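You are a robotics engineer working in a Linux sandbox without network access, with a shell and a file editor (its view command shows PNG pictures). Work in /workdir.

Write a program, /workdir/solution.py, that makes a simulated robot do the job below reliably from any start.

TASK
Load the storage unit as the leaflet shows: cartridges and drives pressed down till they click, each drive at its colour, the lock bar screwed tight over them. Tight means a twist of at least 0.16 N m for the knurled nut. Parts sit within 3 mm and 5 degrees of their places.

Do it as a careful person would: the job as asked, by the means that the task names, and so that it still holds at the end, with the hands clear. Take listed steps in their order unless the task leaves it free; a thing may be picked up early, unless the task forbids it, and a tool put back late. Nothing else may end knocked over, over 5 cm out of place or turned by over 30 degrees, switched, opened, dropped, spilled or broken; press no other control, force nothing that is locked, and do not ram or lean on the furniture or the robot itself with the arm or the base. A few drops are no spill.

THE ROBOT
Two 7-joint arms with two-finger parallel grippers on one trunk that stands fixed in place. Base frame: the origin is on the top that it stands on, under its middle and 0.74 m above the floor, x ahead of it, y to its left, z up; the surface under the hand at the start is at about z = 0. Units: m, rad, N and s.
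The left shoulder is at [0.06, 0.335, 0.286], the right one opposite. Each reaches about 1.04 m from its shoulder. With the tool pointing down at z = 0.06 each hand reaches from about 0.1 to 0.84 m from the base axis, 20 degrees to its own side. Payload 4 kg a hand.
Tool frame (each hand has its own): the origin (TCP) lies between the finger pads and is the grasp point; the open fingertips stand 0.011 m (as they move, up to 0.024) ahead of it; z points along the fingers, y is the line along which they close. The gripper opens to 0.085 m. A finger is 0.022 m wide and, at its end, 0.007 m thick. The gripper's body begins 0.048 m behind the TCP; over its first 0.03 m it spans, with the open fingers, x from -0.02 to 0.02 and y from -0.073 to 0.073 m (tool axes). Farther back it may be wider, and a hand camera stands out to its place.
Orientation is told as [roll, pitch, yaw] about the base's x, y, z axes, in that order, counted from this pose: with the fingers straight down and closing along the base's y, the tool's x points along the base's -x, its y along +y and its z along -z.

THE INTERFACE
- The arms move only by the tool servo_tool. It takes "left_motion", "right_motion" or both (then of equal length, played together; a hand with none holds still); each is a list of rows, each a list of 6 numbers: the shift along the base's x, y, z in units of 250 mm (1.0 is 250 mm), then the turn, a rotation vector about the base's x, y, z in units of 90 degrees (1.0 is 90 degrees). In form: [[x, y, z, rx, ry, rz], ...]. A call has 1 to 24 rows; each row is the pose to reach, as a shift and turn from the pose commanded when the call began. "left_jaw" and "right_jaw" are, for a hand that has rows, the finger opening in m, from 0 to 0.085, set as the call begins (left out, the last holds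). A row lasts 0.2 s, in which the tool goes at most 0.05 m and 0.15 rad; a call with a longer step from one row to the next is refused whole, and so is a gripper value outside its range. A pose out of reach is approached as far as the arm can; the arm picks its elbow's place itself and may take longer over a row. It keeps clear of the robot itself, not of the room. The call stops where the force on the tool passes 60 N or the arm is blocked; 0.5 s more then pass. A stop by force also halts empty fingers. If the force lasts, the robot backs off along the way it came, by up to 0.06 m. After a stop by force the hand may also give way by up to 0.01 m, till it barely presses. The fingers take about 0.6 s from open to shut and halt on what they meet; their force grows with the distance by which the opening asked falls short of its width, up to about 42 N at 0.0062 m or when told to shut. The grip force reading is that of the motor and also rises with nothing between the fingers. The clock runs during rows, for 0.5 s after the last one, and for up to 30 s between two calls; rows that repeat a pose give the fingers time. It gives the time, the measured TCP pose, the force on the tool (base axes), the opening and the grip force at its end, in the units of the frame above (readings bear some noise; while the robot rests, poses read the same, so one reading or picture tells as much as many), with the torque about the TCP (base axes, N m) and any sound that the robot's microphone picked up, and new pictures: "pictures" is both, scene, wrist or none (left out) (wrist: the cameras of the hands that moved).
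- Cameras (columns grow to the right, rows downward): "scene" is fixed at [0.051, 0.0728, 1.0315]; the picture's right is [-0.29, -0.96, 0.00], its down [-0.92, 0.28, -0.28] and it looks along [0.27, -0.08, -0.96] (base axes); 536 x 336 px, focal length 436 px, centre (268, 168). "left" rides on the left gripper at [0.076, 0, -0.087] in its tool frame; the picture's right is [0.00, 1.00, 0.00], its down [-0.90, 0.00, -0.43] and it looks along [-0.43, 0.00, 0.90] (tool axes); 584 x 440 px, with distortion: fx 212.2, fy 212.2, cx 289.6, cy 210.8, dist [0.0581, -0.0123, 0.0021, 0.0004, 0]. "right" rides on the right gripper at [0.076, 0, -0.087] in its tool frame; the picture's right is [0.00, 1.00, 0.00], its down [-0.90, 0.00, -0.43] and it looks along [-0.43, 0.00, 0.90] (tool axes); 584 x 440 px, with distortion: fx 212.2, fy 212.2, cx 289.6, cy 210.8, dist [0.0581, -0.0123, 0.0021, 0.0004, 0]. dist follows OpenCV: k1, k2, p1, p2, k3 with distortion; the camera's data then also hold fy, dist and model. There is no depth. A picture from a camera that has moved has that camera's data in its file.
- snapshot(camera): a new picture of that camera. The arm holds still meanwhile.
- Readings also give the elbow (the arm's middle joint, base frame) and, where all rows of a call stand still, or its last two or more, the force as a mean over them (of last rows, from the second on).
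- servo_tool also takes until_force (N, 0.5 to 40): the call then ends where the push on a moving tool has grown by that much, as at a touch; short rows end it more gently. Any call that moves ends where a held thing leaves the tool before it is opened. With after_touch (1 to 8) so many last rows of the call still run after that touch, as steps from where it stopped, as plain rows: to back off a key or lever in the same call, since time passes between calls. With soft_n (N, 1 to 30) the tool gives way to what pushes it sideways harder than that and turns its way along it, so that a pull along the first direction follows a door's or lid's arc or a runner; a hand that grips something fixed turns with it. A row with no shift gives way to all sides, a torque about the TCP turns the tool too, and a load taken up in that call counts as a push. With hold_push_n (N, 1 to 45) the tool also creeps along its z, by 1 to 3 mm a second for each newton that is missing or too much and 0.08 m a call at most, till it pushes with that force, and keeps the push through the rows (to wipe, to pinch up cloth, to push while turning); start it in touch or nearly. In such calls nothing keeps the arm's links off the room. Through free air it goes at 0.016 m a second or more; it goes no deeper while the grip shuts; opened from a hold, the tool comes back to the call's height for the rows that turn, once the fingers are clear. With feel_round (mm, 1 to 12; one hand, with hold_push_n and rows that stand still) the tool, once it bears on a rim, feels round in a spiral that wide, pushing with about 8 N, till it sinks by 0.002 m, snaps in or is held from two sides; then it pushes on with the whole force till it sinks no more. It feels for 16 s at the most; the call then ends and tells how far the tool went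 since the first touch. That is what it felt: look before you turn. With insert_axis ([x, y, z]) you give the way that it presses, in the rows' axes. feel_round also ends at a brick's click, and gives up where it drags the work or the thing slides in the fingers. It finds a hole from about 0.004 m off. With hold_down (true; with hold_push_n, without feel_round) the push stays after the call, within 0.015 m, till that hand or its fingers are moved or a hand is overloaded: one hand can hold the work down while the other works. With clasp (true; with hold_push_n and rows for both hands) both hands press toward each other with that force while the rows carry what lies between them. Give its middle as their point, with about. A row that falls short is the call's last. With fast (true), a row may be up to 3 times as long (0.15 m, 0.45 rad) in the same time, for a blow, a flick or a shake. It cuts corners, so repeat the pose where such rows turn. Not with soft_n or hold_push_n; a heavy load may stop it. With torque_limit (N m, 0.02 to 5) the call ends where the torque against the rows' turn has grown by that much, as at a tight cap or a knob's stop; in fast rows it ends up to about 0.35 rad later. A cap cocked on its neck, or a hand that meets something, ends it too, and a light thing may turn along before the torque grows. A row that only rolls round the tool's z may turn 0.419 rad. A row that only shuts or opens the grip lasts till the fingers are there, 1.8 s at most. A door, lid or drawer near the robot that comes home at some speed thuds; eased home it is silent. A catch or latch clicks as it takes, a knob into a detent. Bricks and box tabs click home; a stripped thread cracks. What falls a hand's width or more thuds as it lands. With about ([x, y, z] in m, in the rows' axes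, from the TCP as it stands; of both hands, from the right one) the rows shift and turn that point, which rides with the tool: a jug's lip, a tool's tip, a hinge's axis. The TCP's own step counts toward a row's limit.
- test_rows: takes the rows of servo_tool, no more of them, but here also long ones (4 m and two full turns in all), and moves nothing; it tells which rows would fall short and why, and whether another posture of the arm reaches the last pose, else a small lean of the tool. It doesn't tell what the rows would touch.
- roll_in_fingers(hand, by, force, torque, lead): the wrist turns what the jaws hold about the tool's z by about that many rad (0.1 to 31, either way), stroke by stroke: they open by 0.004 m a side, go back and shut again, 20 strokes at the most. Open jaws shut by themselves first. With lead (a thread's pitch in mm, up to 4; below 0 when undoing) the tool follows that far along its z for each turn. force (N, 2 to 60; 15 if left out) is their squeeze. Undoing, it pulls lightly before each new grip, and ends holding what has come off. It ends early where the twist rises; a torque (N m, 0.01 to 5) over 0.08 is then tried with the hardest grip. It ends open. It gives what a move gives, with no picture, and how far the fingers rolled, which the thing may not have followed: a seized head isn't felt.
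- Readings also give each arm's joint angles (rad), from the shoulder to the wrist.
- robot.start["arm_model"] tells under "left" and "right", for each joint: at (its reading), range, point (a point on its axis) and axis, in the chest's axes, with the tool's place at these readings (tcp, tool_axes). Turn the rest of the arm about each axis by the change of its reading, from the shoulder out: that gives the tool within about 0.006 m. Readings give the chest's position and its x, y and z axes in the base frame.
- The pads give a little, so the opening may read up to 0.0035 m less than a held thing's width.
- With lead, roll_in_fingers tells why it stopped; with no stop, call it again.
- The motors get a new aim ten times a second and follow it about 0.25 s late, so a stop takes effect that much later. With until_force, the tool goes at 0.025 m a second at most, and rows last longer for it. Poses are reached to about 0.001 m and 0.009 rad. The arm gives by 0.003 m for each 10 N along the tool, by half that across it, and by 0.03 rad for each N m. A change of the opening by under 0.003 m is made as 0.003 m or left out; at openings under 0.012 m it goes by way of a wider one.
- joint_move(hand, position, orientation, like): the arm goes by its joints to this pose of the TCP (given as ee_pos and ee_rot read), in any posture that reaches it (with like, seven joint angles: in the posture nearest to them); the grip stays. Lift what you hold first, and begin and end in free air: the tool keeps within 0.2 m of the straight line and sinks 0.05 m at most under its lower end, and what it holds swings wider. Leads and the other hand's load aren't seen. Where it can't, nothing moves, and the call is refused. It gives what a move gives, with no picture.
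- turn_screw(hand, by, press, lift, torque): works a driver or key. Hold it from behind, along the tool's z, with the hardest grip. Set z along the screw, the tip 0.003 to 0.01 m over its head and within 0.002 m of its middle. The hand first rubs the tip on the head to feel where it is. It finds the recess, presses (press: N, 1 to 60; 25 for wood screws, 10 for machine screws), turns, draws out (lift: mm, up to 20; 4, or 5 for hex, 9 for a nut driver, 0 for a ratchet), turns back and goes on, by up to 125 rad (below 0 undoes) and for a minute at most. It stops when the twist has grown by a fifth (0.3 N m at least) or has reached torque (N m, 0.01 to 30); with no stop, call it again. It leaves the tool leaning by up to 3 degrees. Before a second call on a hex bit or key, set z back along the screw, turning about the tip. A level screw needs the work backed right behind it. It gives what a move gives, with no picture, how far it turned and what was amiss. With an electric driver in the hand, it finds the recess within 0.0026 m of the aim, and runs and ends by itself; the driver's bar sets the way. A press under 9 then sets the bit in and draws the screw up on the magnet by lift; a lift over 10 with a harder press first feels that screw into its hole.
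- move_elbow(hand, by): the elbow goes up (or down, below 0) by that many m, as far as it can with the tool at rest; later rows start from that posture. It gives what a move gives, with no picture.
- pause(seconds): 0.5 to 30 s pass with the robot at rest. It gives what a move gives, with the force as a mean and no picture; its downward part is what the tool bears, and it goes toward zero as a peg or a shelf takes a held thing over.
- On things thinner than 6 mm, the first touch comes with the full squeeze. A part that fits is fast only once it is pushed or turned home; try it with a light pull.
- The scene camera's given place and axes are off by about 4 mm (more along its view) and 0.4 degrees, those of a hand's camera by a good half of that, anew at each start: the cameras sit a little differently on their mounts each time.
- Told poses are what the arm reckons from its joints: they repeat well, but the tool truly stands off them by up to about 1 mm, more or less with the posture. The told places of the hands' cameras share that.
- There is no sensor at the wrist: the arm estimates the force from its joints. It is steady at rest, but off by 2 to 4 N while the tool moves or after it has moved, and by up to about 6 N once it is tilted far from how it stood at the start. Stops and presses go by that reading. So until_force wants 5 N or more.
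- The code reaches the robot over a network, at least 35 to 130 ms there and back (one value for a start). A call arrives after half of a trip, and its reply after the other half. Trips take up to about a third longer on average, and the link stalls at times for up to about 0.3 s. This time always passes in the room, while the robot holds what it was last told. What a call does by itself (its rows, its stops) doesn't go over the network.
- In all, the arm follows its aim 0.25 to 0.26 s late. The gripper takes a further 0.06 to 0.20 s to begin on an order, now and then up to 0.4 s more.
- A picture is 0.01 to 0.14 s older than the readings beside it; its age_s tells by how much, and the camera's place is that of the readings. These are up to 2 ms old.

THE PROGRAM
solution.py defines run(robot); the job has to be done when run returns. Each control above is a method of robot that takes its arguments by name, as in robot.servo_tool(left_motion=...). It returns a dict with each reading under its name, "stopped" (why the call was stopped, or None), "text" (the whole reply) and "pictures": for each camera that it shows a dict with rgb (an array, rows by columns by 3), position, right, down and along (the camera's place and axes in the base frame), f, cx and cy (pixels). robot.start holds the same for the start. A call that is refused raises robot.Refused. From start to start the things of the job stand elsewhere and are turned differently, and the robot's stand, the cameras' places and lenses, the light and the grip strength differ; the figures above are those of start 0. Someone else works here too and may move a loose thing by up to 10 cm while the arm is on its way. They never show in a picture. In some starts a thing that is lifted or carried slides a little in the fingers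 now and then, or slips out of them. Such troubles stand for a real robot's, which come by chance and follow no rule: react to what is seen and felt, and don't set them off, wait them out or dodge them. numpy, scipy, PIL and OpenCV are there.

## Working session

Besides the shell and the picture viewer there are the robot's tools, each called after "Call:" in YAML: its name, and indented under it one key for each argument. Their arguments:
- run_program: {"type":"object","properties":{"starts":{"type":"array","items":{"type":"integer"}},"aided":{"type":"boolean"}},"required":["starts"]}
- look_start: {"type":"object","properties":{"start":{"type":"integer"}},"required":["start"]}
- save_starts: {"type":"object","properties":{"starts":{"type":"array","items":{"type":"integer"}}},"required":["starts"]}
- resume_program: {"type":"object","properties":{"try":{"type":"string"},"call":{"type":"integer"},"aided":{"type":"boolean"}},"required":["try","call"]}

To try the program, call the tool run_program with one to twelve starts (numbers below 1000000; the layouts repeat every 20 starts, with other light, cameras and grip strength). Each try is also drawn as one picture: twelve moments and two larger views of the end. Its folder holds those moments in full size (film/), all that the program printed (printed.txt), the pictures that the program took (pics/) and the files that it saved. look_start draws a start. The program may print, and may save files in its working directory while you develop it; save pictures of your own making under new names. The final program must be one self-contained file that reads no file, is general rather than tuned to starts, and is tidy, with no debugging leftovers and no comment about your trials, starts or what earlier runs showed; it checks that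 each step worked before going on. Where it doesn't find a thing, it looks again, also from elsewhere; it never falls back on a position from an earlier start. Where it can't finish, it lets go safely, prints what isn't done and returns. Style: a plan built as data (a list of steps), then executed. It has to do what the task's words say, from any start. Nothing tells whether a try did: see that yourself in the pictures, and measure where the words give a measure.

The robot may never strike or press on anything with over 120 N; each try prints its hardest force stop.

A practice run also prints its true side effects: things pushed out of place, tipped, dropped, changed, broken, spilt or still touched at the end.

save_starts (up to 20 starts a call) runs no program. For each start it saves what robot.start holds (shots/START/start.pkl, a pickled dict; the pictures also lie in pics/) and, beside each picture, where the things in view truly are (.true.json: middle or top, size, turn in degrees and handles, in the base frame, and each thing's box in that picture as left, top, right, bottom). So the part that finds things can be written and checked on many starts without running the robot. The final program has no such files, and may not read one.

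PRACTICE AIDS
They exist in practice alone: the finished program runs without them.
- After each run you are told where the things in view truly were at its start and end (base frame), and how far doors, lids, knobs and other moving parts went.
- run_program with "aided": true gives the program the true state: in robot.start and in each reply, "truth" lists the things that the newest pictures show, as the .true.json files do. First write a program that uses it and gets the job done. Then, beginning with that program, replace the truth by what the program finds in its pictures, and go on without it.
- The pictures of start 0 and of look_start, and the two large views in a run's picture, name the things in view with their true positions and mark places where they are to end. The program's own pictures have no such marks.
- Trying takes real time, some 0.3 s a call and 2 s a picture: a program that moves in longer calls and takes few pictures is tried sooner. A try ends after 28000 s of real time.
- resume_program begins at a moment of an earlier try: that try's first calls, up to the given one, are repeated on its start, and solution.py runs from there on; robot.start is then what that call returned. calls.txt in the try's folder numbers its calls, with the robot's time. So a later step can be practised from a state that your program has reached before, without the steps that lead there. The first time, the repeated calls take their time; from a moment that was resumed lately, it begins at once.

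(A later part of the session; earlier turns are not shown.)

```bash
cd /workdir; cat src/f_bench.py; cat src/d_arm.py
```

```text
# ---------------------------------------------------------------- the bench

CASE_SLACK = np.array([8 * MM, 8 * MM, 0.3 * MM, 1e-5, 1e-5, 0.15])
ALONG_Z = np.array([0.3 * MM, 0.3 * MM, 8 * MM, 0.005, 0.005, 0.002])
ZONES = [(0, -0.25), (0, 0.25), (-0.14, 0), (0.1, 0), (0, -0.5), (0, 0.48), (-0.16, -0.22), (-0.16, 0.22)]


def facing(point, yaw, height):
    """The pose, fingers down, from which the hand's camera has a point in the middle of its picture."""
    ahead = 0.475 * (height + 0.087 - point[2]) - 0.076
    return tool_down(np.r_[point[:2], height] - turn(EZ, yaw) @ (ahead, 0, 0), yaw)


class Bench:
    """What is known to stand where, and the looking that keeps that knowledge true."""

    def __init__(self, robot):
        self.arms = [Arm(robot, "right"), Arm(robot, "left")]
        self.fixed = {"table": np.eye(4), "trunk": np.eye(4)}
        self.case = None
        self.loose = {}     # poses in the base frame
        self.fitted = {}    # poses in the case's frame
        self.lost = {}      # where each missing part was last
        self.sought = set()             # missing parts that have been looked for everywhere
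        self.failures = Counter()       # of grips, by part and pair of faces

    def things(self, *but):
        poses = {**self.fixed, "case": self.case, **self.loose, **{n: self.case @ T for n, T in self.fitted.items()}}
        return [(SHAPES[name], T) for name, T in poses.items() if name not in but and T is not None]

    def middle(self, name):
        return apply(self.loose[name], SHAPES[name].middle)

    def nearest_arms(self, point):
        return sorted(self.arms, key=lambda arm: np.linalg.norm(arm.joints.shoulder - point))

    def enter(self, arm, poses):
        """Brings a hand to the first of some poses so that it can follow the others. Tells whether it could."""
        posture = arm.joints.posture(poses)
        if posture is None:
            return False
        for other in self.arms:
            if other is not arm:
                other.park()
        return arm.swing_to(poses, posture)

    def look_from(self, arm, poses):
        """Pictures from those of the poses that are free and in reach."""
        views = []
        for T in poses:
            free = clearance(gripper_points(FULL_OPENING, 0), T, self.things())[0] >= 0.01
            if free and self.enter(arm, [raised(T), T]):
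                arm.go(T, jaw=FULL_OPENING)
                views.append(arm.look())
        return views

    def look_around(self, point, arms=None):
        """Pictures of a place from three sides; from higher up while a tall part may be standing on others."""
        height = 0.28 if any(SHAPES[name].high[2] > 0.05 for name in self.lost) else 0.22
        for arm in arms or self.nearest_arms(point):
            views = self.look_from(arm, [facing(point, arm.sign * yaw, height) for yaw in (0, 90, 175)])
            if len(views) > 1:
                return views
        return []

    # the case

    def find_case(self, arm):
        """Looks for the case from high up. Gives the picture that shows it."""
        for y in (-0.05, -0.2, 0.1):
            for view in self.look_from(arm, [facing(np.array([0.45, y, 0]), 0, 0.31)]):
                case, support = find_case([view])
                log('find_case', case[:3, 3], heading(case), support)
                if support > LEAST_SUPPORT:
                    self.case = pose(case[:3, 3] * (1, 1, 0), case[:3, :3])
                    return view
        raise Trouble("the case can't be found")

    def look_at_case(self, arms=None):
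        return self.look_around(apply(self.case, CASE_TOP * EZ), arms)

    def survey_case(self):
        """Finds the case and the board, and measures each hand's camera on the case. Gives the pictures."""
        seen = []
        for arm in self.arms:
            first = self.find_case(arm)
            self.place_board(seen + [first])
            views = self.look_at_case([arm])
            self.case, support = calibrate(views + [first], self.case, [])
            log('calibrated', arm.side, self.case[:3, 3], heading(self.case), support, len(views), arm.camera.mount[:3, 3])
            if support < 0.7 or not views:
                raise Trouble(f"the {arm.side} hand's pictures of the case don't agree")
            seen += views
        self.place_board(seen)
        return seen

    def place_board(self, views):
        starts = [pose(self.case[:3, 3] * (1, 1, 0) + x * EX) for x in np.arange(-0.1, 0.101, 0.02)]
        things = [(SHAPES["case"], self.case)]
        board, support = best_fit(views, SHAPES["board"], starts, things, RESTING, reaches=(8, 5, 3, 2))
        log('board', board[:3, 3], heading(board), support)
        if support < LEAST_SUPPORT / 2:
            raise Trouble("the board can't be made out")
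        self.fixed.update(board=board, nests=board, walls=board, leaflet=board @ LEAFLET_ON_BOARD)
        for arm in self.arms:
            arm.joints.room = [(SHAPES[name], self.fixed[name]) for name in ("walls", "leaflet", "table")]

    def bay_colours(self):
        """Reads the labels on the case's front."""
        for arm, ahead in itertools.product(self.arms, (-0.04, -0.06)):
            for view in self.look_from(arm, [self.case @ tool_down((ahead, 0, 0.2), 0)]):
                self.track_case([view])
                order = read_labels(view, self.case, self.things())
                if order:
                    return order
        raise Trouble("the colours of the bays can't be read")

    def track_case(self, views):
        """Fits the case anew, together with the parts in it, since it stands loose on the board."""
        whole = SHAPES["case"].joined([(SHAPES[name], T[:3, 3]) for name, T in self.fitted.items()])
        things = self.things("case", *self.fitted)
        case, support = fit(views, whole, self.case, things, CASE_SLACK)
        if support < 0.68:
            case, support = fit_case(views, whole, self.case, things, CASE_SLACK)
        log('case', (case[:3, 3] - self.case[:3, 3]) * 1e3, case[2, 3] * 1e3, heading(case), support)
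        if support < LEAST_SUPPORT:
            raise Trouble("the case isn't where it was")
        self.case = case

    def regain_case(self):
        """Fresh pictures of the case, which is searched for if it has been moved."""
        try:
            views = self.look_at_case()
            self.track_case(views)
        except Trouble:
            self.find_case(self.arms[0])
            views = self.look_at_case()
            self.track_case(views)
        return views

    def height_in_place(self, name, place, views):
        """How far above its place in the case a part stands; None if it isn't there."""
        shape, things, goal = SHAPES[name], self.things(name), self.case @ place
        starts = [shifted(goal, lift * MM * EZ) for lift in (0, 5, 10, 15)]
        T, support = best_fit(views, shape, starts, things, ALONG_Z, reaches=(3, 2, 1.5, 1.5))
        identity = Clues(views, shape, things).identity(T)
        log('in place', name, (T[:3, 3] - goal[:3, 3]) * 1e3, apart(T, goal)[1], support, identity)
        there = np.linalg.norm((T - goal)[:2, 3]) < 3 * MM and apart(T, goal)[1] < 8
        return T[2, 3] - goal[2, 3] if there and support > LEAST_SUPPORT and identity > -0.3 else None

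    # the loose parts

    def zones(self):
        return [apply(self.fixed["board"], (x, y, 0)) for x, y in ZONES]

    def lose(self, name, point):
        self.loose.pop(name, None)
        self.fitted.pop(name, None)
        self.sought.discard(name)
        self.lost[name] = point

    def pass_over(self, name):
        """A part that can't be taken is to be seen anew. If it has a loose twin, that one takes its turn."""
        twin = next((other for other in self.loose if other != name and SHAPES[other] is SHAPES[name]), name)
        self.loose[name], self.loose[twin] = self.loose[twin], self.loose[name]
        self.lose(twin, self.middle(twin))

    def search(self, name, views, point, radius, enough=0.85):
        """Searches some pictures for a part around a place. Tells whether it was found."""
        if name not in self.lost:
            self.lose(name, point)
        grid = np.arange(-radius, radius, 7 * MM) + CHANCE.uniform(0, 7 * MM)
        spots = np.stack(np.meshgrid(point[0] + grid, point[1] + grid, [0.0]), -1).reshape(-1, 3)
        spots[:, 2] = floor_under(spots, self.things())
        spots = spots[(spots[:, 2] < 0.16) & (spots[:, 0] > 0)]
        T = search(views, SHAPES[name], self.things(), spots, enough) if views else None
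        if T is not None:
            self.loose[name] = T
            del self.lost[name]
        log('search', name, None if T is None else (self.middle(name), lean(T)))
        return T is not None

    def survey_parts(self, case_views):
        """Looks for every part where parts of its kind are laid out."""
        right, left, front = self.zones()[:3]
        for point, names in ((right, ("power", "fan", "bar")), (left, DRIVES), (front, NUTS)):
            views = case_views if point is front else self.look_around(point)
            for name in names:
                self.search(name, views, point, 0.4, enough=0.67)
            self.refresh(views, names)

    def look_for(self, name):
        """Looks for a missing part where it was last, and then everywhere else."""
        self.sought.add(name)
        last = self.lost[name] * (1, 1, 0)
        for point in [last] + sorted(self.zones(), key=lambda zone: np.linalg.norm(zone - last)):
            views = self.look_around(point)
            self.refresh(views, self.near(point))
            if self.search(name, views, point, 0.3):
                return self.refresh(views, self.near(self.middle(name)))

    def locate(self, name):
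        """Makes sure that a part's place is known. Other missing parts are sought too, as they may be in the way."""
        for other in [*(self.lost.keys() - self.sought - {name}), name]:
            if other in self.lost:
                self.look_for(other)
        if name in self.lost:
            raise Trouble("it can't be found")

    def near(self, point):
        return [name for name in self.loose if np.linalg.norm((self.middle(name) - point)[:2]) < 0.17]

    def refresh(self, views, names):
        """Fits loose parts anew; one that the last picture of it doesn't bear out is searched for."""
        for name in filter(self.loose.__contains__, names):
            shape, T, things = SHAPES[name], self.loose[name], self.things(name)
            shown = [view for view in views if len(view.edge_points(shape, T, things)[0]) > 0.15 * len(shape.edges)]
            if shown:
                sighting = refine(shown, shape, T, things)
                latest = fit(shown[-1:], shape, sighting.pose, things, FREE / 20, reaches=(2, 1.5))[1]
                log('refresh', name, len(shown), (apply(sighting.pose, shape.middle) - self.middle(name)) * 1e3, lean(sighting.pose), sighting.support, latest, sighting.flat)
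                if min(sighting.support, latest) > LEAST_SUPPORT:
                    self.loose[name] = shape.like(sighting.pose, T)
                else:
                    self.search(name, shown[-1:], self.middle(name), 0.15)

    def free_spots(self, name, point):
        """A few places on the board with much room around them, nearer ones first."""
        grid = list(itertools.product(np.arange(-0.12, 0.121, 0.02), np.arange(-0.38, 0.381, 0.02), [BOARD_TOP]))
        spots = [pose(spot) for spot in apply(self.fixed["board"], grid)
                 if spot[0] > 0.2 and all(np.linalg.norm((spot - arm.joints.shoulder)[:2]) > 0.29 for arm in self.arms)]
        room = clearance(8 * MM * EZ[None], spots, self.things(name, "table", "board"), 0.085)
        spots, chosen = np.array(spots)[:, :3, 3], []
        for spot in spots[np.argsort(0.08 * np.linalg.norm(spots - point, axis=1) - room)]:
            if len(chosen) < 4 and all(np.linalg.norm(spot - other) > 0.07 for other in chosen):
                chosen.append(spot)
        return chosen
# ---------------------------------------------------------------- arms

TRAVEL = 0.30               # a height at which an empty hand is clear of everything on the table
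JOINT_MARGINS = np.array([0.5, 0.2, 0.5, 0.04, 0.4, 0.08, 0.2])
LINK_RADIUS = 0.05


def raised(T, height=TRAVEL):
    return shifted(T, max(0, height - T[2, 3]) * EZ)


class Joints:
    """An arm's kinematics, to tell beforehand from which posture it can follow a path."""

    def __init__(self, start, side):
        model = start["arm_model"][side]
        self.chest = pose(start["chest position"], np.transpose(start["chest axes"]))
        self.at, self.points, self.axes = (np.array(model[key]) for key in ("at", "point", "axis"))
        self.low, self.high = np.transpose(model["range"])
        self.home = pose(model["tcp"], Rotation.from_matrix(np.transpose(model["tool_axes"])).as_matrix())
        self.room = []          # the things that the links are to keep clear of
        self.shoulder = apply(self.chest, self.points[1])
        self.wrist = apply(inverse(self.home), self.points[5])
        bends = (self.high[3] - JOINT_MARGINS[3], self.low[3] + 0.3)
        self.span = [np.linalg.norm(self.forward(np.eye(7)[3] * bend)[2][5] - self.shoulder) for bend in bends]

    def spans(self, tool):
        """Tells whether the wrist is neither too near to the shoulder nor too far from it."""
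        return self.span[0] < np.linalg.norm(apply(tool, self.wrist) - self.shoulder) < self.span[1]

    def forward(self, q):
        """The tool's pose, its Jacobian and the joints' places."""
        R, p = self.chest[:3, :3], self.chest[:3, 3]
        points, axes = np.zeros((2, 7, 3))
        for i in range(7):
            points[i], axes[i] = R @ self.points[i] + p, R @ self.axes[i]
            R = R @ rotation(self.axes[i] * (q[i] - self.at[i]))
            p = points[i] - R @ self.points[i]
        tool = pose(p, R) @ self.home
        return tool, np.hstack([np.cross(axes, tool[:3, 3] - points), axes]).T, points

    def solve(self, target, q, rounds):
        """Joint angles near q that reach a pose, and the joints' places; None if there are none."""
        for _ in range(rounds):
            tool, J, points = self.forward(q)
            error = np.r_[target[:3, 3] - tool[:3, 3], rotation_between(tool, target)]
            if np.abs(error).max() < 0.004:
                return q, points
            step = J.T @ np.linalg.solve(J @ J.T + 1e-4 * np.eye(6), error)
            q = q + step / max(1, np.abs(step).max() / 0.4)
        return None, None

    def follow(self, path, q):
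        """Along a path, as far as it is reached: the joints' spare range and the links' distance from the room."""
        spares, links = [], []
        for T in path:
            q, points = self.solve(T, q, 6)
            if q is None:
                break
            spares.append((np.minimum(q - self.low, self.high - q) - JOINT_MARGINS).min())
            links += map(pose, points[3:])
        rooms = clearance(np.zeros((1, 3)), links, self.room, 0.3).reshape(-1, 4).min(1, initial=1) - LINK_RADIUS
        return np.array(spares), rooms

    def posture(self, poses):
        """The joint angles for the first pose from which the others are reached best, or None."""
        path, inward = poses[:1] + path_through(poses, 0.05, 0.2), self.axes[0, 2]
        x, y, _ = poses[0][:3, 3] - self.shoulder
        bearing, yaw = inward * np.arctan2(y, x), inward * np.radians(heading(poses[0] @ pose(axes=DOWN)))
        best, most = None, 0
        for swivel in (0, 0.6, -0.6, 1.2, -1.2):
            seed = np.array([bearing + 0.6 * swivel, 0.4, 0.8 * swivel, 1.7, 0, 1.1, np.pi - bearing + yaw])
            q, _ = self.solve(poses[0], seed, 40)
            if q is not None:
                q = (q + np.pi) % (2 * np.pi) - np.pi
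                spares, rooms = self.follow(path, q)
                if len(spares) == len(path) and rooms.min() > 0.03 and spares.min() > most:
                    best, most = q, spares.min()
                if most > 0.15:
                    break
        return best


class Arm:
    """One arm with its gripper and camera."""

    def __init__(self, robot, side):
        self.robot, self.side, self.sign = robot, side, 1 if side == "left" else -1
        self.joints = Joints(robot.start, side)
        self.rest = tool_down((0.38, self.sign * 0.40, 0.36), self.sign * 60)
        self.sounds = ""
        self.note(robot.start)
        self.camera = Camera(robot.start["pictures"][side], self.tool)

    def note(self, reply):
        axes = Rotation.from_euler("xyz", reply[self.side + "_ee_rot"]).as_matrix()
        self.tool = pose(reply[self.side + "_ee_pos"], axes @ DOWN)
        self.angles = np.array(reply[self.side + "_joint angles"])
        self.gap = min(reply[self.side + "_finger_gap"], FULL_OPENING)
        self.sounds += str(reply.get("heard", ""))
        return reply

    def call(self, control, **arguments):
        try:
            return self.note(control(**arguments))
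        except self.robot.Refused as refusal:
            raise Trouble(f"the robot refused: {refusal}") from refusal

    def rows(self, poses):
        steps = [np.r_[(T - self.tool)[:3, 3] / 0.25, rotation_between(self.tool, T) / (np.pi / 2)] for T in poses]
        return {self.side + "_motion": np.array(steps).tolist()}

    def servo(self, poses, jaw=None, **options):
        if jaw is not None:
            options[self.side + "_jaw"] = float(np.clip(jaw, 0, FULL_OPENING))
        return self.call(self.robot.servo_tool, **self.rows(poses), **options)

    def mind_elbow(self, target):
        """Raises the elbow if it would swing into a wall on the way to a pose."""
        for _ in range(3):
            rooms = self.joints.follow([self.tool] + path_through([self.tool, target], 0.03, 0.07), self.angles)[1]
            if len(rooms) == 0 or rooms.min() > min(0, rooms[0] - 5 * MM):
                return
            log('elbow', rooms.min(), self.joints.forward(self.angles)[2][3])
            self.call(self.robot.move_elbow, hand=self.side, by=0.08)
        raise Trouble(f"the {self.side} elbow has no room")

    def move(self, target, step, **options):
        """Goes straight to a pose. Tells whether something stopped the hand on the way."""
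        self.mind_elbow(target)
        path = path_through([self.tool, target], step, 3.2 * step)
        return any(self.servo(path[i:i + 20], **options)["stopped"] for i in range(0, len(path), 20))

    def go(self, target, step=0.04, jaw=None):
        for _ in range(2):
            if self.move(target, step, jaw=jaw):
                break
            distance, degrees = apart(self.tool, target)
            if distance < 5 * MM and degrees < 4:
                return
        raise Trouble(f"the {self.side} hand was stopped on its way")

    def settle(self, target, jaw=None):
        """Goes to a nearby pose as exactly as the arm can."""
        for _ in range(3):
            self.go(target, 0.02, jaw)
            distance, degrees = apart(self.tool, target)
            if distance < 0.4 * MM and degrees < 0.3:
                return

    def touch(self, target, force):
        """Goes slowly till the push has grown by `force`. Tells whether it has."""
        return self.move(target, 5 * MM, until_force=force)

    def jaw(self, opening):
        self.servo([self.tool], opening)

    def look(self, jaw=None):
        reply = self.servo([self.tool], jaw, pictures="wrist")
        return View(self.camera, reply["pictures"][self.side]["rgb"], self.tool, self.gap)

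    def rise(self):
        """Lifts the hand to the travel height. If it sticks, the wrist's joints are turned off their ends."""
        for margin in (0, 0, 0.5, 0.9):
            if self.tool[2, 3] > TRAVEL - 5 * MM:
                return
            wrist = np.clip(self.angles, self.joints.low + margin, self.joints.high - margin)[4:]
            eased = np.r_[self.angles[:4], wrist]
            change = rotation_between(self.joints.forward(self.angles)[0], self.joints.forward(eased)[0])
            self.move(raised(twisted(self.tool, np.r_[0, 0, 0, change], self.tool[:3, 3])), 0.04)
        if self.tool[2, 3] < TRAVEL - 0.04:
            raise Trouble(f"the {self.side} hand can't rise")

    def can_follow(self, poses):
        return self.side + " hand would fall short" not in self.robot.test_rows(**self.rows(poses))

    def swing_to(self, poses, posture):
        """Goes by the joints to the first pose. Tells whether the robot agrees that it can follow the others."""
        self.rise()
        orientation = Rotation.from_matrix(poses[0][:3, :3] @ DOWN).as_euler("xyz")
        try:
            reply = self.note(self.robot.joint_move(hand=self.side, position=poses[0][:3, 3].tolist(),
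                                                    orientation=orientation.tolist(), like=posture.tolist()))
            return not reply["stopped"] and self.can_follow(poses)
        except self.robot.Refused:
            log('refused')
            return False

    def park(self):
        if apart(self.tool, self.rest)[0] > 0.02 and not self.swing_to([self.rest], self.joints.posture([self.rest])):
            self.go(self.rest)
```

```bash
cd /workdir; cat dev/plan.py dev/rv.py dev/hooks.py | cut -c1-220; grep -n -E "DROP|PRINT|move|reach|search|RESULT" runs/026_start201/log.txt | tail -32 | cut -c1-200
```

```text
exec(open('/workdir/dev/rv.py').read())
class R: pass
def fresh(start):
    r=R(); r.start=pickle.load(open(f'/workdir/shots/{start%20}/start.pkl','rb')); return Bench(r)
def furnish(b):
    for arm in b.arms: arm.joints.room=[(SHAPES[name], b.fixed[name]) for name in ("walls", "leaflet", "table")]
def full(v,start):
    b=fresh(start)
    b.fixed,b.case,b.loose,b.fitted=v.bench.fixed,v.bench.case,dict(v.bench.loose),dict(v.bench.fitted); furnish(b)
    return b
def describe(b,name,m):
    T=b.loose[name]
    s=f'{m.purpose} {m.arm.side[0]} {m.grip.kind} m{m.grip.merit:.2f} tilt{180-lean(T@m.grip.tool):.0f}/{180-lean(m.goal@m.grip.tool):.0f} yaw{heading(T@m.grip.tool@pose(axes=DOWN)):.0f}/{heading(m.goal@m.grip.tool@pose(
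    if m.purpose!='fit': s+=f' to {((apply(m.goal,SHAPES[name].middle)-b.case[:3,3])*1e3).round()} lean{lean(m.goal):.0f}'
    return s
def chain(b,name):
    step=[s for s in make_plan(DRIVES) if s.part==name][0]; line=f'{name} at {((b.middle(name)-b.case[:3,3])*1e3).round()} lean{lean(b.loose[name]):.0f}'
    for i in range(5):
        t0=time.time(); m=next(moves(b,name,step.place),None)
        if m is None: line+=f' | NONE {time.time()-t0:.1f}s'; break
        line+=f' | {describe(b,name,m)} {time.time()-t0:.1f}s'
        if m.purpose=='fit': break
        b.loose[name]=m.goal
        if SHAPES[name].round and lean(m.goal)<40: b.loose[name]=pose(m.goal[:3,3]*(1,1,0)+BOARD_TOP*EZ)
    else: line+=' | LOOP'
    b.loose.pop(name); b.fitted[name]=step.place
    return line
def log(*a): pass
exec(open('/workdir/dev/load.py').read())
def rv(run,n):
    d=pickle.load(open(glob.glob(f'/workdir/runs/{run}*/v{n:03d}.pkl')[0],'rb'))
    c=d['camera']; pic=dict(position=[0,0,0],right=EX,down=EY,along=EZ,f=c['focal'][0],fy=c['focal'][1],cx=c['centre'][0]+.5,cy=c['centre'][1]+.5,dist=c['dist'],rgb=d['rgb'])
    cam=Camera(pic,np.eye(4)); cam.mount=c['mount']
    v=View(cam,d['rgb'],d['tool'],d['gap']); b=Bench.__new__(Bench); b.fixed,b.case,b.loose,b.fitted,b.lost=d['fixed'],d['case'],d['loose'],d['fitted'],{}; b.sought=set(); b.failures=Counter()
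    v.bench=b; v.part=d['part']; v.grip=d['grip'] and Grip(*d['grip']); v.truth=d.get('truth'); v.t=d['t']
    v.held=v.part and v.tool@inverse(v.grip.tool)
    return v
def show(v,sc=2,gamma=0.75,crop=None,extra=None,only=False):
    th=v.bench.things(); items=[(SHAPES[v.part],v.held)] if v.part else []
    if extra is not None: items=extra
    im=overlay(v,items+([] if only else [t for t in th if len(t[0].edges)]),th+items,sc,gamma)[::-1,::-1]
    if crop: x0,y0,x1,y1=crop; im=im[y0*sc:y1*sc,x0*sc:x1*sc]
    return np.ascontiguousarray(im)
def sheet(ims,cols,path='/workdir/tmp/a.png'):
    h=max(i.shape[0] for i in ims); w=max(i.shape[1] for i in ims); ims=[np.pad(i,((0,h-i.shape[0]),(0,w-i.shape[1]),(0,0))) for i in ims]
    ims+=[ims[0]*0]*(-len(ims)%cols); cv2.imwrite(path,np.vstack([np.hstack(ims[i:i+cols]) for i in range(0,len(ims),cols)]))
import pickle, time, os
_S = {'t': 0, 'n': 0, 'bench': None, 'calls': 0, 'c0': time.process_time()}
def _fmt(v):
    if isinstance(v, (float, np.floating)): return f'{v:.3f}' if abs(v) < 1 else f'{v:.1f}'
    if isinstance(v, (np.ndarray, list, tuple)): return '[' + ' '.join(_fmt(x) for x in v) + ']'
    return str(v)
_F = open('log.txt', 'w')
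def log(*a):
    _F.write(f"{_S['t']:.0f}s c{_S['calls']} p{_S['n']} " + ' '.join(_fmt(x) for x in a) + '\n'); _F.flush()
_print = print
def print(*a):
    log('PRINT', *a); _print(f"{_S['t']:.0f}s", *a)
_note = Arm.note
def note(self, reply):
    _S['t'] = reply['t']; _S['calls'] += 1
    st = reply.get('stopped'); _S['truth'] = reply.get('truth')
    if st and 'as much as was asked' not in str(st) and 'rose to the torque' not in str(st): log('STOP', st, reply[self.side + '_ee_pos'], reply[self.side + '_elbow'], reply[self.side + '_wrist_force'])
    for k in reply:
        if 'reach' in k: log('SHORT', k, reply[k])
    if reply.get('heard') and reply['heard'] != 'snap': log('HEARD', reply['heard'])
    return _note(self, reply)
Arm.note = note
_init = Bench.__init__
def init(self, robot):
    _init(self, robot); _S['bench'] = self
Bench.__init__ = init
_hinit = Hands.__init__
def hinit(self, bench):
    _hinit(self, bench); _S['hands'] = self
Hands.__init__ = hinit
_look = Arm.look
def look(self, *a, **k):
    v = _look(self, *a, **k); b = _S['bench']; h = _S['hands']; _S['n'] += 1
    pickle.dump(dict(side=self.side, rgb=v.rgb.astype(np.uint8), tool=v.tool, gap=v.opening, camera={k: x for k, x in vars(self.camera).items() if k != 'rays'},
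                     fixed=b.fixed, case=b.case, loose=b.loose, fitted=b.fitted, part=h.part, grip=h.grip and tuple(h.grip), t=_S['t'], truth=_S['truth']), open(f"v{_S['n']:03d}.pkl", 'wb'))
    return v
Arm.look = look
_cf = Arm.can_follow
def can_follow(self, poses):
    r = self.robot.test_rows(**self.rows(poses)); ok = self.side + " hand would fall short" not in r
    if not ok: log('TEST', r['text'])
    return ok
Arm.can_follow = can_follow
_run = run
def run(robot):
    try: _run(robot)
    finally: log('cpu', time.process_time() - _S['c0'])
312:1360s c660 p117 move nut 1 right set down [[0.231 -0.024 0.018] 90.0] [16 -120] 1.0 0.038 [8.4 -14.5 -10.0] lift 0.085
314:1367s c665 p119 reach False [0.026 0.410 -0.597]
318:1402s c679 p120 move nut 1 left set down [[0.228 -0.030 0.018] 90.0] [25 -30] 1.7 0.028 [6.2 -19.1 7.0] lift 0.087
320:1410s c684 p122 reach False [-0.301 0.220 0.467]
324:1439s c697 p123 move nut 1 right set down [[0.233 -0.027 0.009] 25.0] [12 -75] 1.3 0.032 [-0.000 -19.2 21.5] lift 0.072
326:1449s c704 p125 reach True [0.296 -0.038 11.7]
328:1450s c705 p125 PRINT nut 1: the fingers met something
338:1499s c729 p131 search nut 1 [[0.234 -0.030 0.018] 90.0]
340:1521s c731 p131 move nut 1 right set down [[0.233 -0.027 0.009] 25.0] [11 -75] 1.3 0.038 [5.0 18.5 21.5] lift 0.072
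342:1529s c736 p133 reach True [-0.285 -0.512 12.6]
344:1530s c737 p133 PRINT nut 1: the fingers met something
359:1579s c761 p139 search nut 1 [[0.234 -0.031 0.018] 90.0]
361:1605s c763 p139 move nut 1 right set down [[0.233 -0.027 0.009] 25.0] [13 -75] 0.699 0.032 [0.000 19.2 21.5] lift 0.072
363:1613s c768 p141 reach True [0.438 0.665 12.0]
365:1614s c769 p141 PRINT nut 1: the fingers met something
379:1664s c793 p147 search nut 1 [[0.234 -0.031 0.018] 90.0]
381:1685s c795 p147 move nut 1 right set down [[0.233 -0.027 0.009] 25.0] [15 -75] 1.2 0.038 [-5.0 18.5 21.5] lift 0.072
383:1694s c802 p149 reach True [0.354 -0.355 13.2]
385:1695s c803 p149 PRINT nut 1: the fingers met something
396:1745s c827 p155 search nut 1 [[0.234 -0.030 0.018] 90.0]
398:1768s c829 p155 move nut 1 right set down [[0.233 -0.027 0.009] 25.0] [11 -75] 0.646 0.032 [5.5 20.5 19.9] lift 0.073
400:1778s c836 p157 reach True [-0.061 -0.275 15.4]
402:1779s c837 p157 PRINT nut 1: the fingers met something
414:1829s c861 p163 search nut 1 [[0.234 -0.031 0.018] 90.0]
416:1853s c863 p163 move nut 1 right set down [[0.233 -0.027 0.009] 25.0] [22 -75] 1.3 0.038 [18.5 -5.0 23.2] lift 0.073
418:1862s c870 p165 reach True [-0.035 0.367 12.1]
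420:1863s c871 p165 PRINT nut 1: the fingers met something
432:1913s c895 p171 search nut 1 [[0.234 -0.031 0.018] 90.0]
434:1935s c897 p171 move nut 1 right set down [[0.233 -0.027 0.009] 25.0] [13 -75] 0.064 0.038 [0.000 19.2 21.5] lift 0.072
436:1945s c904 p173 reach True [0.402 -0.129 12.0]
438:1946s c905 p173 PRINT nut 1: the fingers met something
439:1946s c905 p173 RESULT nut 1*:FAIL [[[0.235 -0.030 0.017] 90]]
```

```bash
cd /workdir; sed -n 150,348p src/b_shapes.py
```

```text
def drive_shape(colour):
    """Each broad face of a caddy shows the drive's grey plate with a white label on it."""
    shape = plug_shape((73.8, 15, 101.7), (44.1, 13.6, 14.3), colour, colour)
    for s, (x, foot, top) in itertools.product((1, -1), ((33.2, 2, 92.8), (26.2, 26.2, 84.6))):
        corners = np.array([(-x, 7.4 * s, foot), (x, 7.4 * s, foot), (x, 7.4 * s, top), (-x, 7.4 * s, top)])
        for a, b in zip(corners, np.roll(corners, 1, axis=0)):
            shape.line(a, b, s * EY, s * EY, trim=3)
    repaint(shape, lambda x, z: z < 101, "grey")
    shape.skin[shape.skin[:, 7] == COLOURS.index("grey"), 6] *= 0.3
    return shape


POSTS = (60, -60)           # along the case's y, mm
BOARD_TOP, CASE_TOP, SEAT, SHOULDER, STUD_TOP = 6 * MM, 86 * MM, 16 * MM, 133 * MM, 150 * MM
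BAR_HEIGHT = 10 * MM
THREAD_PITCH = 0.8          # mm
NUTS = ("nut 1", "nut 2")
DRIVES = ("green", "red", "blue", "yellow")
DRIVE_BAYS = (36, 12, -12, -36)
CARTRIDGE_BAYS = {"power": -92, "fan": 92}


def bar_shape():
    shape = Shape(rests=(np.eye(3), turn(EY, 90)), flips=[HALF_TURN, overturned(10), overturned(10) @ HALF_TURN])
    shape.box((-11, -72, 0), (11, 72, 10), "white", step=6, trim=3)
    for y in POSTS:
        shape.ring((0, y, 10), 2.3, EZ).ring((0, y, 0), 2.3, -EZ)
    shape.pinch((0, 0, 5), turn(EZ, 90), (144, 22, 10))
    return shape


def nut_shape():
    """A knurled head on a narrower collar."""
    shape = Shape(rests=(np.eye(3), turn(EX, 90), turn(EX, 180)),
                  flips=[pose(axes=turn(EZ, a)) for a in range(45, 360, 45)])
    shape.round = True
    for yaw in range(0, 180, 15):
        shape.pinch((0, 0, 9), turn(EZ, yaw), (8, 23.6, 10))
    shape.pinch((0, 0, 7), turn(EX, 90), (12, 14, 12))
    shape.cylinder((0, 0), 8, 0, 4, "speck").ring((0, 0, 0), 2.3, -EZ)
    return shape.cylinder((0, 0), 11.8, 4, 14, "speck").ring((0, 0, 14), 2.3, EZ)


def case_shape():
    """The origin is on the table under the case's middle; its labelled front faces -x."""
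    shape = Shape(firm=True)
    outline = Shape().box((-52, -116, 6), (52, 116, 86), "dark", step=16, trim=7)
    shape.edges, shape.skin = outline.edges[outline.edges[:, 2] > 85 * MM], outline.skin
    bays = [(-92, 56.7, 32.6), *((y, 74.7, 15.7) for y in sorted(DRIVE_BAYS)), (92, 62.7, 26.6)]
    shape.block((-52, -116, 6), (52, 116, 16), "dark")
    for (y, length, width), inward in itertools.product(bays, (EX, -EX, EY, -EY)):
        half = np.array([length, width, 0]) / 2
        middle, along = np.array([0, y, 84.5]) - inward * half, np.abs(np.cross(inward, EZ)) * half
        # A bay has a sunken rim; seen from beyond it, the lip above that rim is the edge.
        sight, lip = unit(1.5 * inward + 0.85 * EZ), middle - 0.85 * inward + 1.5 * EZ
        shape.line(middle - along, middle + along, sight, sight)
        shape.line(lip - along, lip + along, -sight, -sight)
    faces = [-116, *(y + s * width / 2 for y, _, width in bays for s in (-1, 1)), 116]
    for near, far in zip(faces[::2], faces[1::2]):
        shape.block((-52, near, 6), (52, far, 86), "dark")
    for s in (1, -1):
        shape.block((37.4 * s, -116, 6), (52 * s, 116, 86), "dark")
        for y, length, width in (bays[0], bays[-1]):
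            shape.block((length / 2 * s, y - width / 2, 6), (52 * s, y + width / 2, 86), "dark")
    for y in POSTS:
        shape.block((-6, y - 6, 86), (6, y + 6, 133), "white").block((-3, y - 3, 133), (3, y + 3, 150), "white")
    return shape


def board_shape():
    """The job board. Its origin is on the table under its middle."""
    shape = Shape(firm=True).block((-160, -420, -1), (160, 420, 6), "board")
    for out, along in ((EX, EY), (-EX, EY), (EY, EX), (-EY, EX)):
        middle, half = out * (160, 420, 0) + 6 * EZ, along * (150, 410, 0)
        shape.line(middle - half, middle + half, EZ, EZ)
    return shape


def nests_shape():
    """The nests and the bar's rests on the board."""
    shape = Shape(firm=True)
    nests = [(35, -180, 62, 26), (35, -270, 56, 32)] + [(0, y, 74, 15) for y in (164, 216, 268, 320)]
    for (x, y, length, width), s in itertools.product(nests, (1, -1)):
        a, b = length / 2 + 1.2, width / 2 + 1.2
        shape.block((x + s * a, y - b - 6.5, 6), (x + s * (a + 6.5), y + b + 6.5, 15), "dark")
        shape.block((x - a, y + s * b, 6), (x + a, y + s * (b + 6.5), 15), "dark")
    for y in (-258, -182):
        shape.block((-93, y - 6, 6), (-57, y + 6, 15), "dark")
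    return shape


def leaflet_shape():
    """The leaning sheet, with some room for its sideways place, from its foot on the table."""
    return Shape().block((0, -255, 0), (150, 255, 300))


def walls_shape():
    """What lies behind and left of the board and is to be kept clear of."""
    return Shape().block((360, -900, 0), (600, 900, 1200)).block((-500, 630, 0), (600, 900, 1200))


def trunk_shape():
    """The camera mast and the two arm bases."""
    shape = Shape().block((-50, -50, 0), (50, 50, 70)).block((-200, -28, 0), (62, 28, 125))
    for y, (a, b) in itertools.product((335, -335), ((50, 20), (36, 36), (20, 50))):
        shape.block((60 - a, y - b, 0), (60 + a, y + b, 340))
    return shape


LEAFLET_ON_BOARD = pose((174 * MM, 0, 0), turn(EY, 27))
SHAPES = {"case": case_shape(), "board": board_shape(), "nests": nests_shape(), "leaflet": leaflet_shape(),
          "walls": walls_shape(), "trunk": trunk_shape(),
          "table": Shape(firm=True).block((-300, -900, -50), (900, 900, 0), "table"),
          "fan": fan_shape(), "power": plug_shape((56.4, 32, 89), (34, 11.6, 15), "white", "dark"),
          "bar": bar_shape(), **dict.fromkeys(NUTS, nut_shape()),
          **{colour: drive_shape(colour) for colour in DRIVES}}
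FULL_OPENING = 0.085


def fingertip(opening):
    """How far the fingertips stand ahead of the TCP; the linkage swings them out as they shut."""
    return np.sqrt(0.0571 ** 2 - (opening / 2 - 0.005) ** 2) - 0.0327


def gripper_boxes(opening):
    """Palm, wrist, fingers and linkage in the tool's frame: corners and a spacing for points, in mm."""
    y, tip = opening / 2 / MM, fingertip(opening) / MM
    knuckle, elbow = y + 32, max(y + 32, 63 + 0.13 * y)
    boxes = [((-19, -42, -98), (19, 42, -49), 9), ((-42, -42, -135), (42, 42, -94), 17),
             ((-52, -52, -360), (52, 52, -130), 35)]
    for s in (1, -1):
        boxes += [((-11, s * y, tip - 38), (11, s * (y + 7), tip), 6),
                  ((-8, s * (y + 7), tip - 44), (8, s * (y + 13.5), tip - 6), 8),
                  ((-18, s * y, tip - 46), (18, s * (y + 14), tip - 36), 10),
                  ((-19, s * min(y, 22), -85), (19, s * (y + 14), tip - 46), 14),
                  ((-14, s * y, tip - 60), (14, s * (0.7 * knuckle + 0.3 * elbow), tip - 43), 10),
                  ((-15, s * 22, tip - 75), (15, s * (0.3 * knuckle + 0.7 * elbow), tip - 60), 15),
                  ((-15, s * 22, tip - 104), (15, s * elbow, tip - 75), 15)]
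    return boxes


def gripper_shape(opening):
    shape = Shape()
    for low, high, _ in gripper_boxes(opening):
        shape.block(low, high)
    return shape


@functools.lru_cache(maxsize=None)
def gripper_points(opening, width):
    """Points on the gripper and its camera, as wide as at `opening` and as long as when shut on `width`."""
    points = []
    for low, high, step in gripper_boxes(opening) + [((42, -28, -130), (100, 28, -75), 15)]:
        lines = [np.linspace(a, b, int(np.ceil(abs(b - a) / step)) + 1) for a, b in zip(low, high)]
        grid = np.stack(np.meshgrid(*lines), -1).reshape(-1, 3)
        points.append(grid[(np.isclose(grid, low) | np.isclose(grid, high)).any(1)])
    return np.vstack(points) * MM + (fingertip(width) - fingertip(opening)) * EZ


def ray_depth(origins, rays, boxes, margin=0.0):
    """For each box and ray: how far the ray goes till it enters the box; infinite where it misses."""
    origins, slowness = np.atleast_2d(origins), 1 / (np.atleast_2d(rays) + 1e-12)
    near, far = 0, np.inf
    for i in range(3):
        a = (boxes[:, :1, i] - margin - origins[:, i]) * slowness[:, i]
        b = (boxes[:, 1:, i] + margin - origins[:, i]) * slowness[:, i]
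        near, far = np.maximum(near, np.minimum(a, b)), np.minimum(far, np.maximum(a, b))
    return np.where(near < far, near, np.inf)


def clearance(points, poses, things, enough=0.01):
    """For each pose of a set of points: their least distance to the things, up to `enough`; below 0 inside one."""
    poses, points = np.reshape(poses, (-1, 4, 4)), points.astype(np.float32)
    least = np.full(len(poses), enough)
    for (shape, T), first in itertools.product(things, range(0, len(poses), 200)):
        local = (inverse(T) @ poses[first:first + 200]).astype(np.float32)
        x, y, z = (local[:, :3, :3] @ points.T + local[:, :3, 3:]).transpose(1, 0, 2)
        (x0, y0, z0), (x1, y1, z1) = shape.low - enough, shape.high + enough
        near = np.nonzero((x > x0) & (x < x1) & (y > y0) & (y < y1) & (z > z0) & (z < z1))
        if len(near[0]):
            local, distances = np.array([x[near], y[near], z[near]]), []
            for low, high in shape.boxes:
                d = np.maximum(low[:, None] - local, local - high[:, None])
                distances.append(np.linalg.norm(np.maximum(d, 0), axis=0) + np.minimum(d.max(0), 0))
            np.minimum.at(least, first + near[0], np.min(distances, axis=0))
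    return least


def floor_under(points, things):
    """The height of the highest level surface under each point."""
    tops = np.zeros(len(points))
    above = np.c_[points[:, :2], np.full(len(points), 0.2)]
    for shape, T in things:
        if np.abs(T[2, :3]).max() > 0.995:
            tops = np.maximum(tops, 0.2 - ray_depth(apply(inverse(T), above), -T[2, :3], shape.boxes).min(0))
    return tops
```

```bash
cd /workdir; export OMP_NUM_THREADS=1 OPENBLAS_NUM_THREADS=1; cp solution.py tmp/keep_solution.py; cat dev/load.py; cat build.sh; sed -n 318,346p runs/026_start201/log.txt | cut -c1-200; sed -n 700,706p runs/026_start201/calls.txt | cut -c1-260
```

```text
import pickle,glob,time,sys,os
for f in sorted(glob.glob('/workdir/src/[a-z]_*.py')): exec(compile(open(f).read(),f,'exec'))
np.set_printoptions(precision=3,suppress=True,linewidth=200)
def load(path):
    P=pickle.load(open(path,'rb')); cams={}; V={}
    for p in P:
        tool=pose(*p['tool'])
        if p['side'] not in cams: cams[p['side']]=Camera(p,tool)
        v=View(cams[p['side']],p['rgb'],tool,min(p['gap'],0.085)); v.truth=p.get('truth'); V[p['side'][0]+p['name']]=v
    return V
def truth(V):
    T={}
    for v in V.values():
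        t=v.truth['things'] if isinstance(v.truth,dict) else v.truth
        for n in t: T[(n['name'],tuple(np.round(np.array(n['centre'])/0.02)) if 'nut' in n['name'] else 0)]=n
    return list(T.values())
def overlay(view,items,things=[],sc=2,gamma=0.8):
    im=cv2.resize((255*(np.clip(view.rgb[...,::-1],0,255)/255.)**gamma).astype(np.uint8),None,fx=sc,fy=sc,interpolation=cv2.INTER_CUBIC)
    for shape,T in items:
        pts,_=view.edge_points(shape,T,[t for t in things if t[0] is not shape])
        for a in view.project(pts): cv2.circle(im,tuple(((a+0.5)*sc-0.5).round().astype(int).tolist()),1,(255,0,255),-1)
    return im[::-1,::-1]
def calibrated(s):
    V=load(f'runs/008_start{s}/P.pkl'); cal=pickle.load(open('tmp/cal.pkl','rb'))
    for h in 'rl': V[h+'A'].camera.mount=cal[s,h][0]
    case=cal[s,'r'][1]; board=pose(case[:3,3])
    things=[(SHAPES['table'],np.eye(4)),(SHAPES['trunk'],np.eye(4)),(SHAPES['board'],board),(SHAPES['nests'],board),(SHAPES['walls'],board),(SHAPES['leaflet'],board@LEAFLET_ON_BOARD),(SHAPES['case'],case)]
    return V,case,things
STARTS=(20,21,22,23,25,26,28,32,33,34,35,36)
def wire(view,things,sc=2,gamma=0.7,col=(255,0,255),im=None):
    if im is None: im=cv2.resize((255*(np.clip(view.rgb[...,::-1],0,255)/255.)**gamma).astype(np.uint8),None,fx=sc,fy=sc,interpolation=cv2.INTER_CUBIC)
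    for shape,T in things:
        for low,high in shape.boxes:
            c=np.array(list(itertools.product(*zip(low,high))))
            for i,j in itertools.combinations(range(8),2):
                if (c[i]!=c[j]).sum()==1:
                    p=apply(T,np.linspace(c[i],c[j],20)); loc=apply(inverse(view.eye),p); p=p[(loc[:,2]>0.01)&(np.abs(loc[:,:2]).max(1)<1.7*loc[:,2])]
                    if len(p)>1: cv2.polylines(im,[((view.project(p)+0.5)*sc-0.5).round().astype(np.int32)],False,col,1)
    return im
def topdown(view,z=0.0,x=(-0.1,1.0),y=(-1.0,1.0),res=0.0025):
    X,Y=np.meshgrid(np.arange(x[1],x[0],-res),np.arange(y[1],y[0],-res),indexing='ij')
    P=np.stack([X,Y,X*0+z],-1); loc=apply(inverse(view.eye),P); px=view.camera.project(loc)
    ok=(loc[...,2]>0.01)&(np.abs(loc[...,:2]).max(-1)<1.6*loc[...,2])&(px>0).all(-1)&(px<view.camera.size).all(-1)
    return (np.clip(view.sample(px),0,255)[...,::-1]*ok[...,None]).astype(np.uint8)
#!/bin/sh
# joins the sources; extra files (experiments) may be given as arguments; with none, log lines are stripped
cd /workdir && python3 - "$@" <<'P'
import glob,sys,re
files=sorted(glob.glob('src/[a-z]_*.py'))+sys.argv[1:]
text='\n\n\n'.join(open(f).read().strip('\n') for f in files)+'\n'
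if len(sys.argv)==1: text=re.sub(r'(?m)^ *log\(.*\n','',text)
compile(text,'solution.py','exec')
open('solution.py','w').write(text)
P
1402s c679 p120 move nut 1 left set down [[0.228 -0.030 0.018] 90.0] [25 -30] 1.7 0.028 [6.2 -19.1 7.0] lift 0.087
1406s c682 p122 refresh nut 1 2 [-0.549 1.2 0.002] 90.0 0.864 0.740 True
1410s c684 p122 reach False [-0.301 0.220 0.467]
1412s c685 p122 gap 14.0 14.0
1418s c689 p123 hold nut 1 [1.4 0.036 -1.8] [0.005 -0.001 0.003] 0.586
1423s c692 p123 set down [0.016 0.011 1.7]
1439s c697 p123 move nut 1 right set down [[0.233 -0.027 0.009] 25.0] [12 -75] 1.3 0.032 [-0.000 -19.2 21.5] lift 0.072
1443s c700 p125 refresh nut 1 2 [-0.578 -0.617 -0.002] 90.0 0.783 0.727 True
1449s c704 p125 reach True [0.296 -0.038 11.7]
1449s c704 p125 gap 31.6 23.6
1450s c705 p125 PRINT nut 1: the fingers met something
1472s c717 p128 case [-0.055 0.023 -0.047] 0.103 -0.354 0.774
1472s c717 p128 in place nut 1 [0.136 0.071 -1.7] 0.017 0.246 -0.463
1499s c729 p131 guess resting_guesses [0.236 -0.030 0.013] 180.0 True 0.452 1.6 0.731
1499s c729 p131 guess resting_guesses [0.234 -0.030 0.018] 90.0 True 0.841 1.3 0.796
1499s c729 p131 guess resting_guesses [0.234 -0.030 0.018] 90.0 True 0.849 1.3 0.810
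1499s c729 p131 guess resting_guesses [0.234 -0.030 0.018] 90.0 True 0.840 1.3 0.809
1499s c729 p131 guess leaning_guesses [0.235 -0.030 0.013] 180.0 True 0.474 1.6 0.729
1499s c729 p131 guess leaning_guesses [0.235 -0.030 0.013] 180.0 True 0.469 1.6 0.729
1499s c729 p131 guess leaning_guesses [0.234 -0.030 0.018] 90.0 True 0.851 1.3 0.800
1499s c729 p131 search nut 1 [[0.234 -0.030 0.018] 90.0]
1499s c729 p131 refresh nut 1 3 [-0.004 0.009 0.000] 90.0 0.854 0.934 True
1521s c731 p131 move nut 1 right set down [[0.233 -0.027 0.009] 25.0] [11 -75] 1.3 0.038 [5.0 18.5 21.5] lift 0.072
1525s c734 p133 refresh nut 1 2 [0.327 -0.162 0.000] 90.0 0.769 0.686 True
1529s c736 p133 reach True [-0.285 -0.512 12.6]
1529s c736 p133 gap 37.2 23.6
1530s c737 p133 PRINT nut 1: the fingers met something
1552s c749 p136 case [-0.007 0.022 0.013] 0.116 -0.360 0.795
1552s c749 p136 in place nut 1 [0.130 0.282 0.052] 0.014 0.207 -0.500
700 1223.3 s joint_move
701 1223.4 s test_rows
702 1226.9 s joint_move
703 1227.0 s test_rows
704 1228.2 s servo_tool
705 1229.0 s servo_tool
706 1230.1 s servo_tool
```

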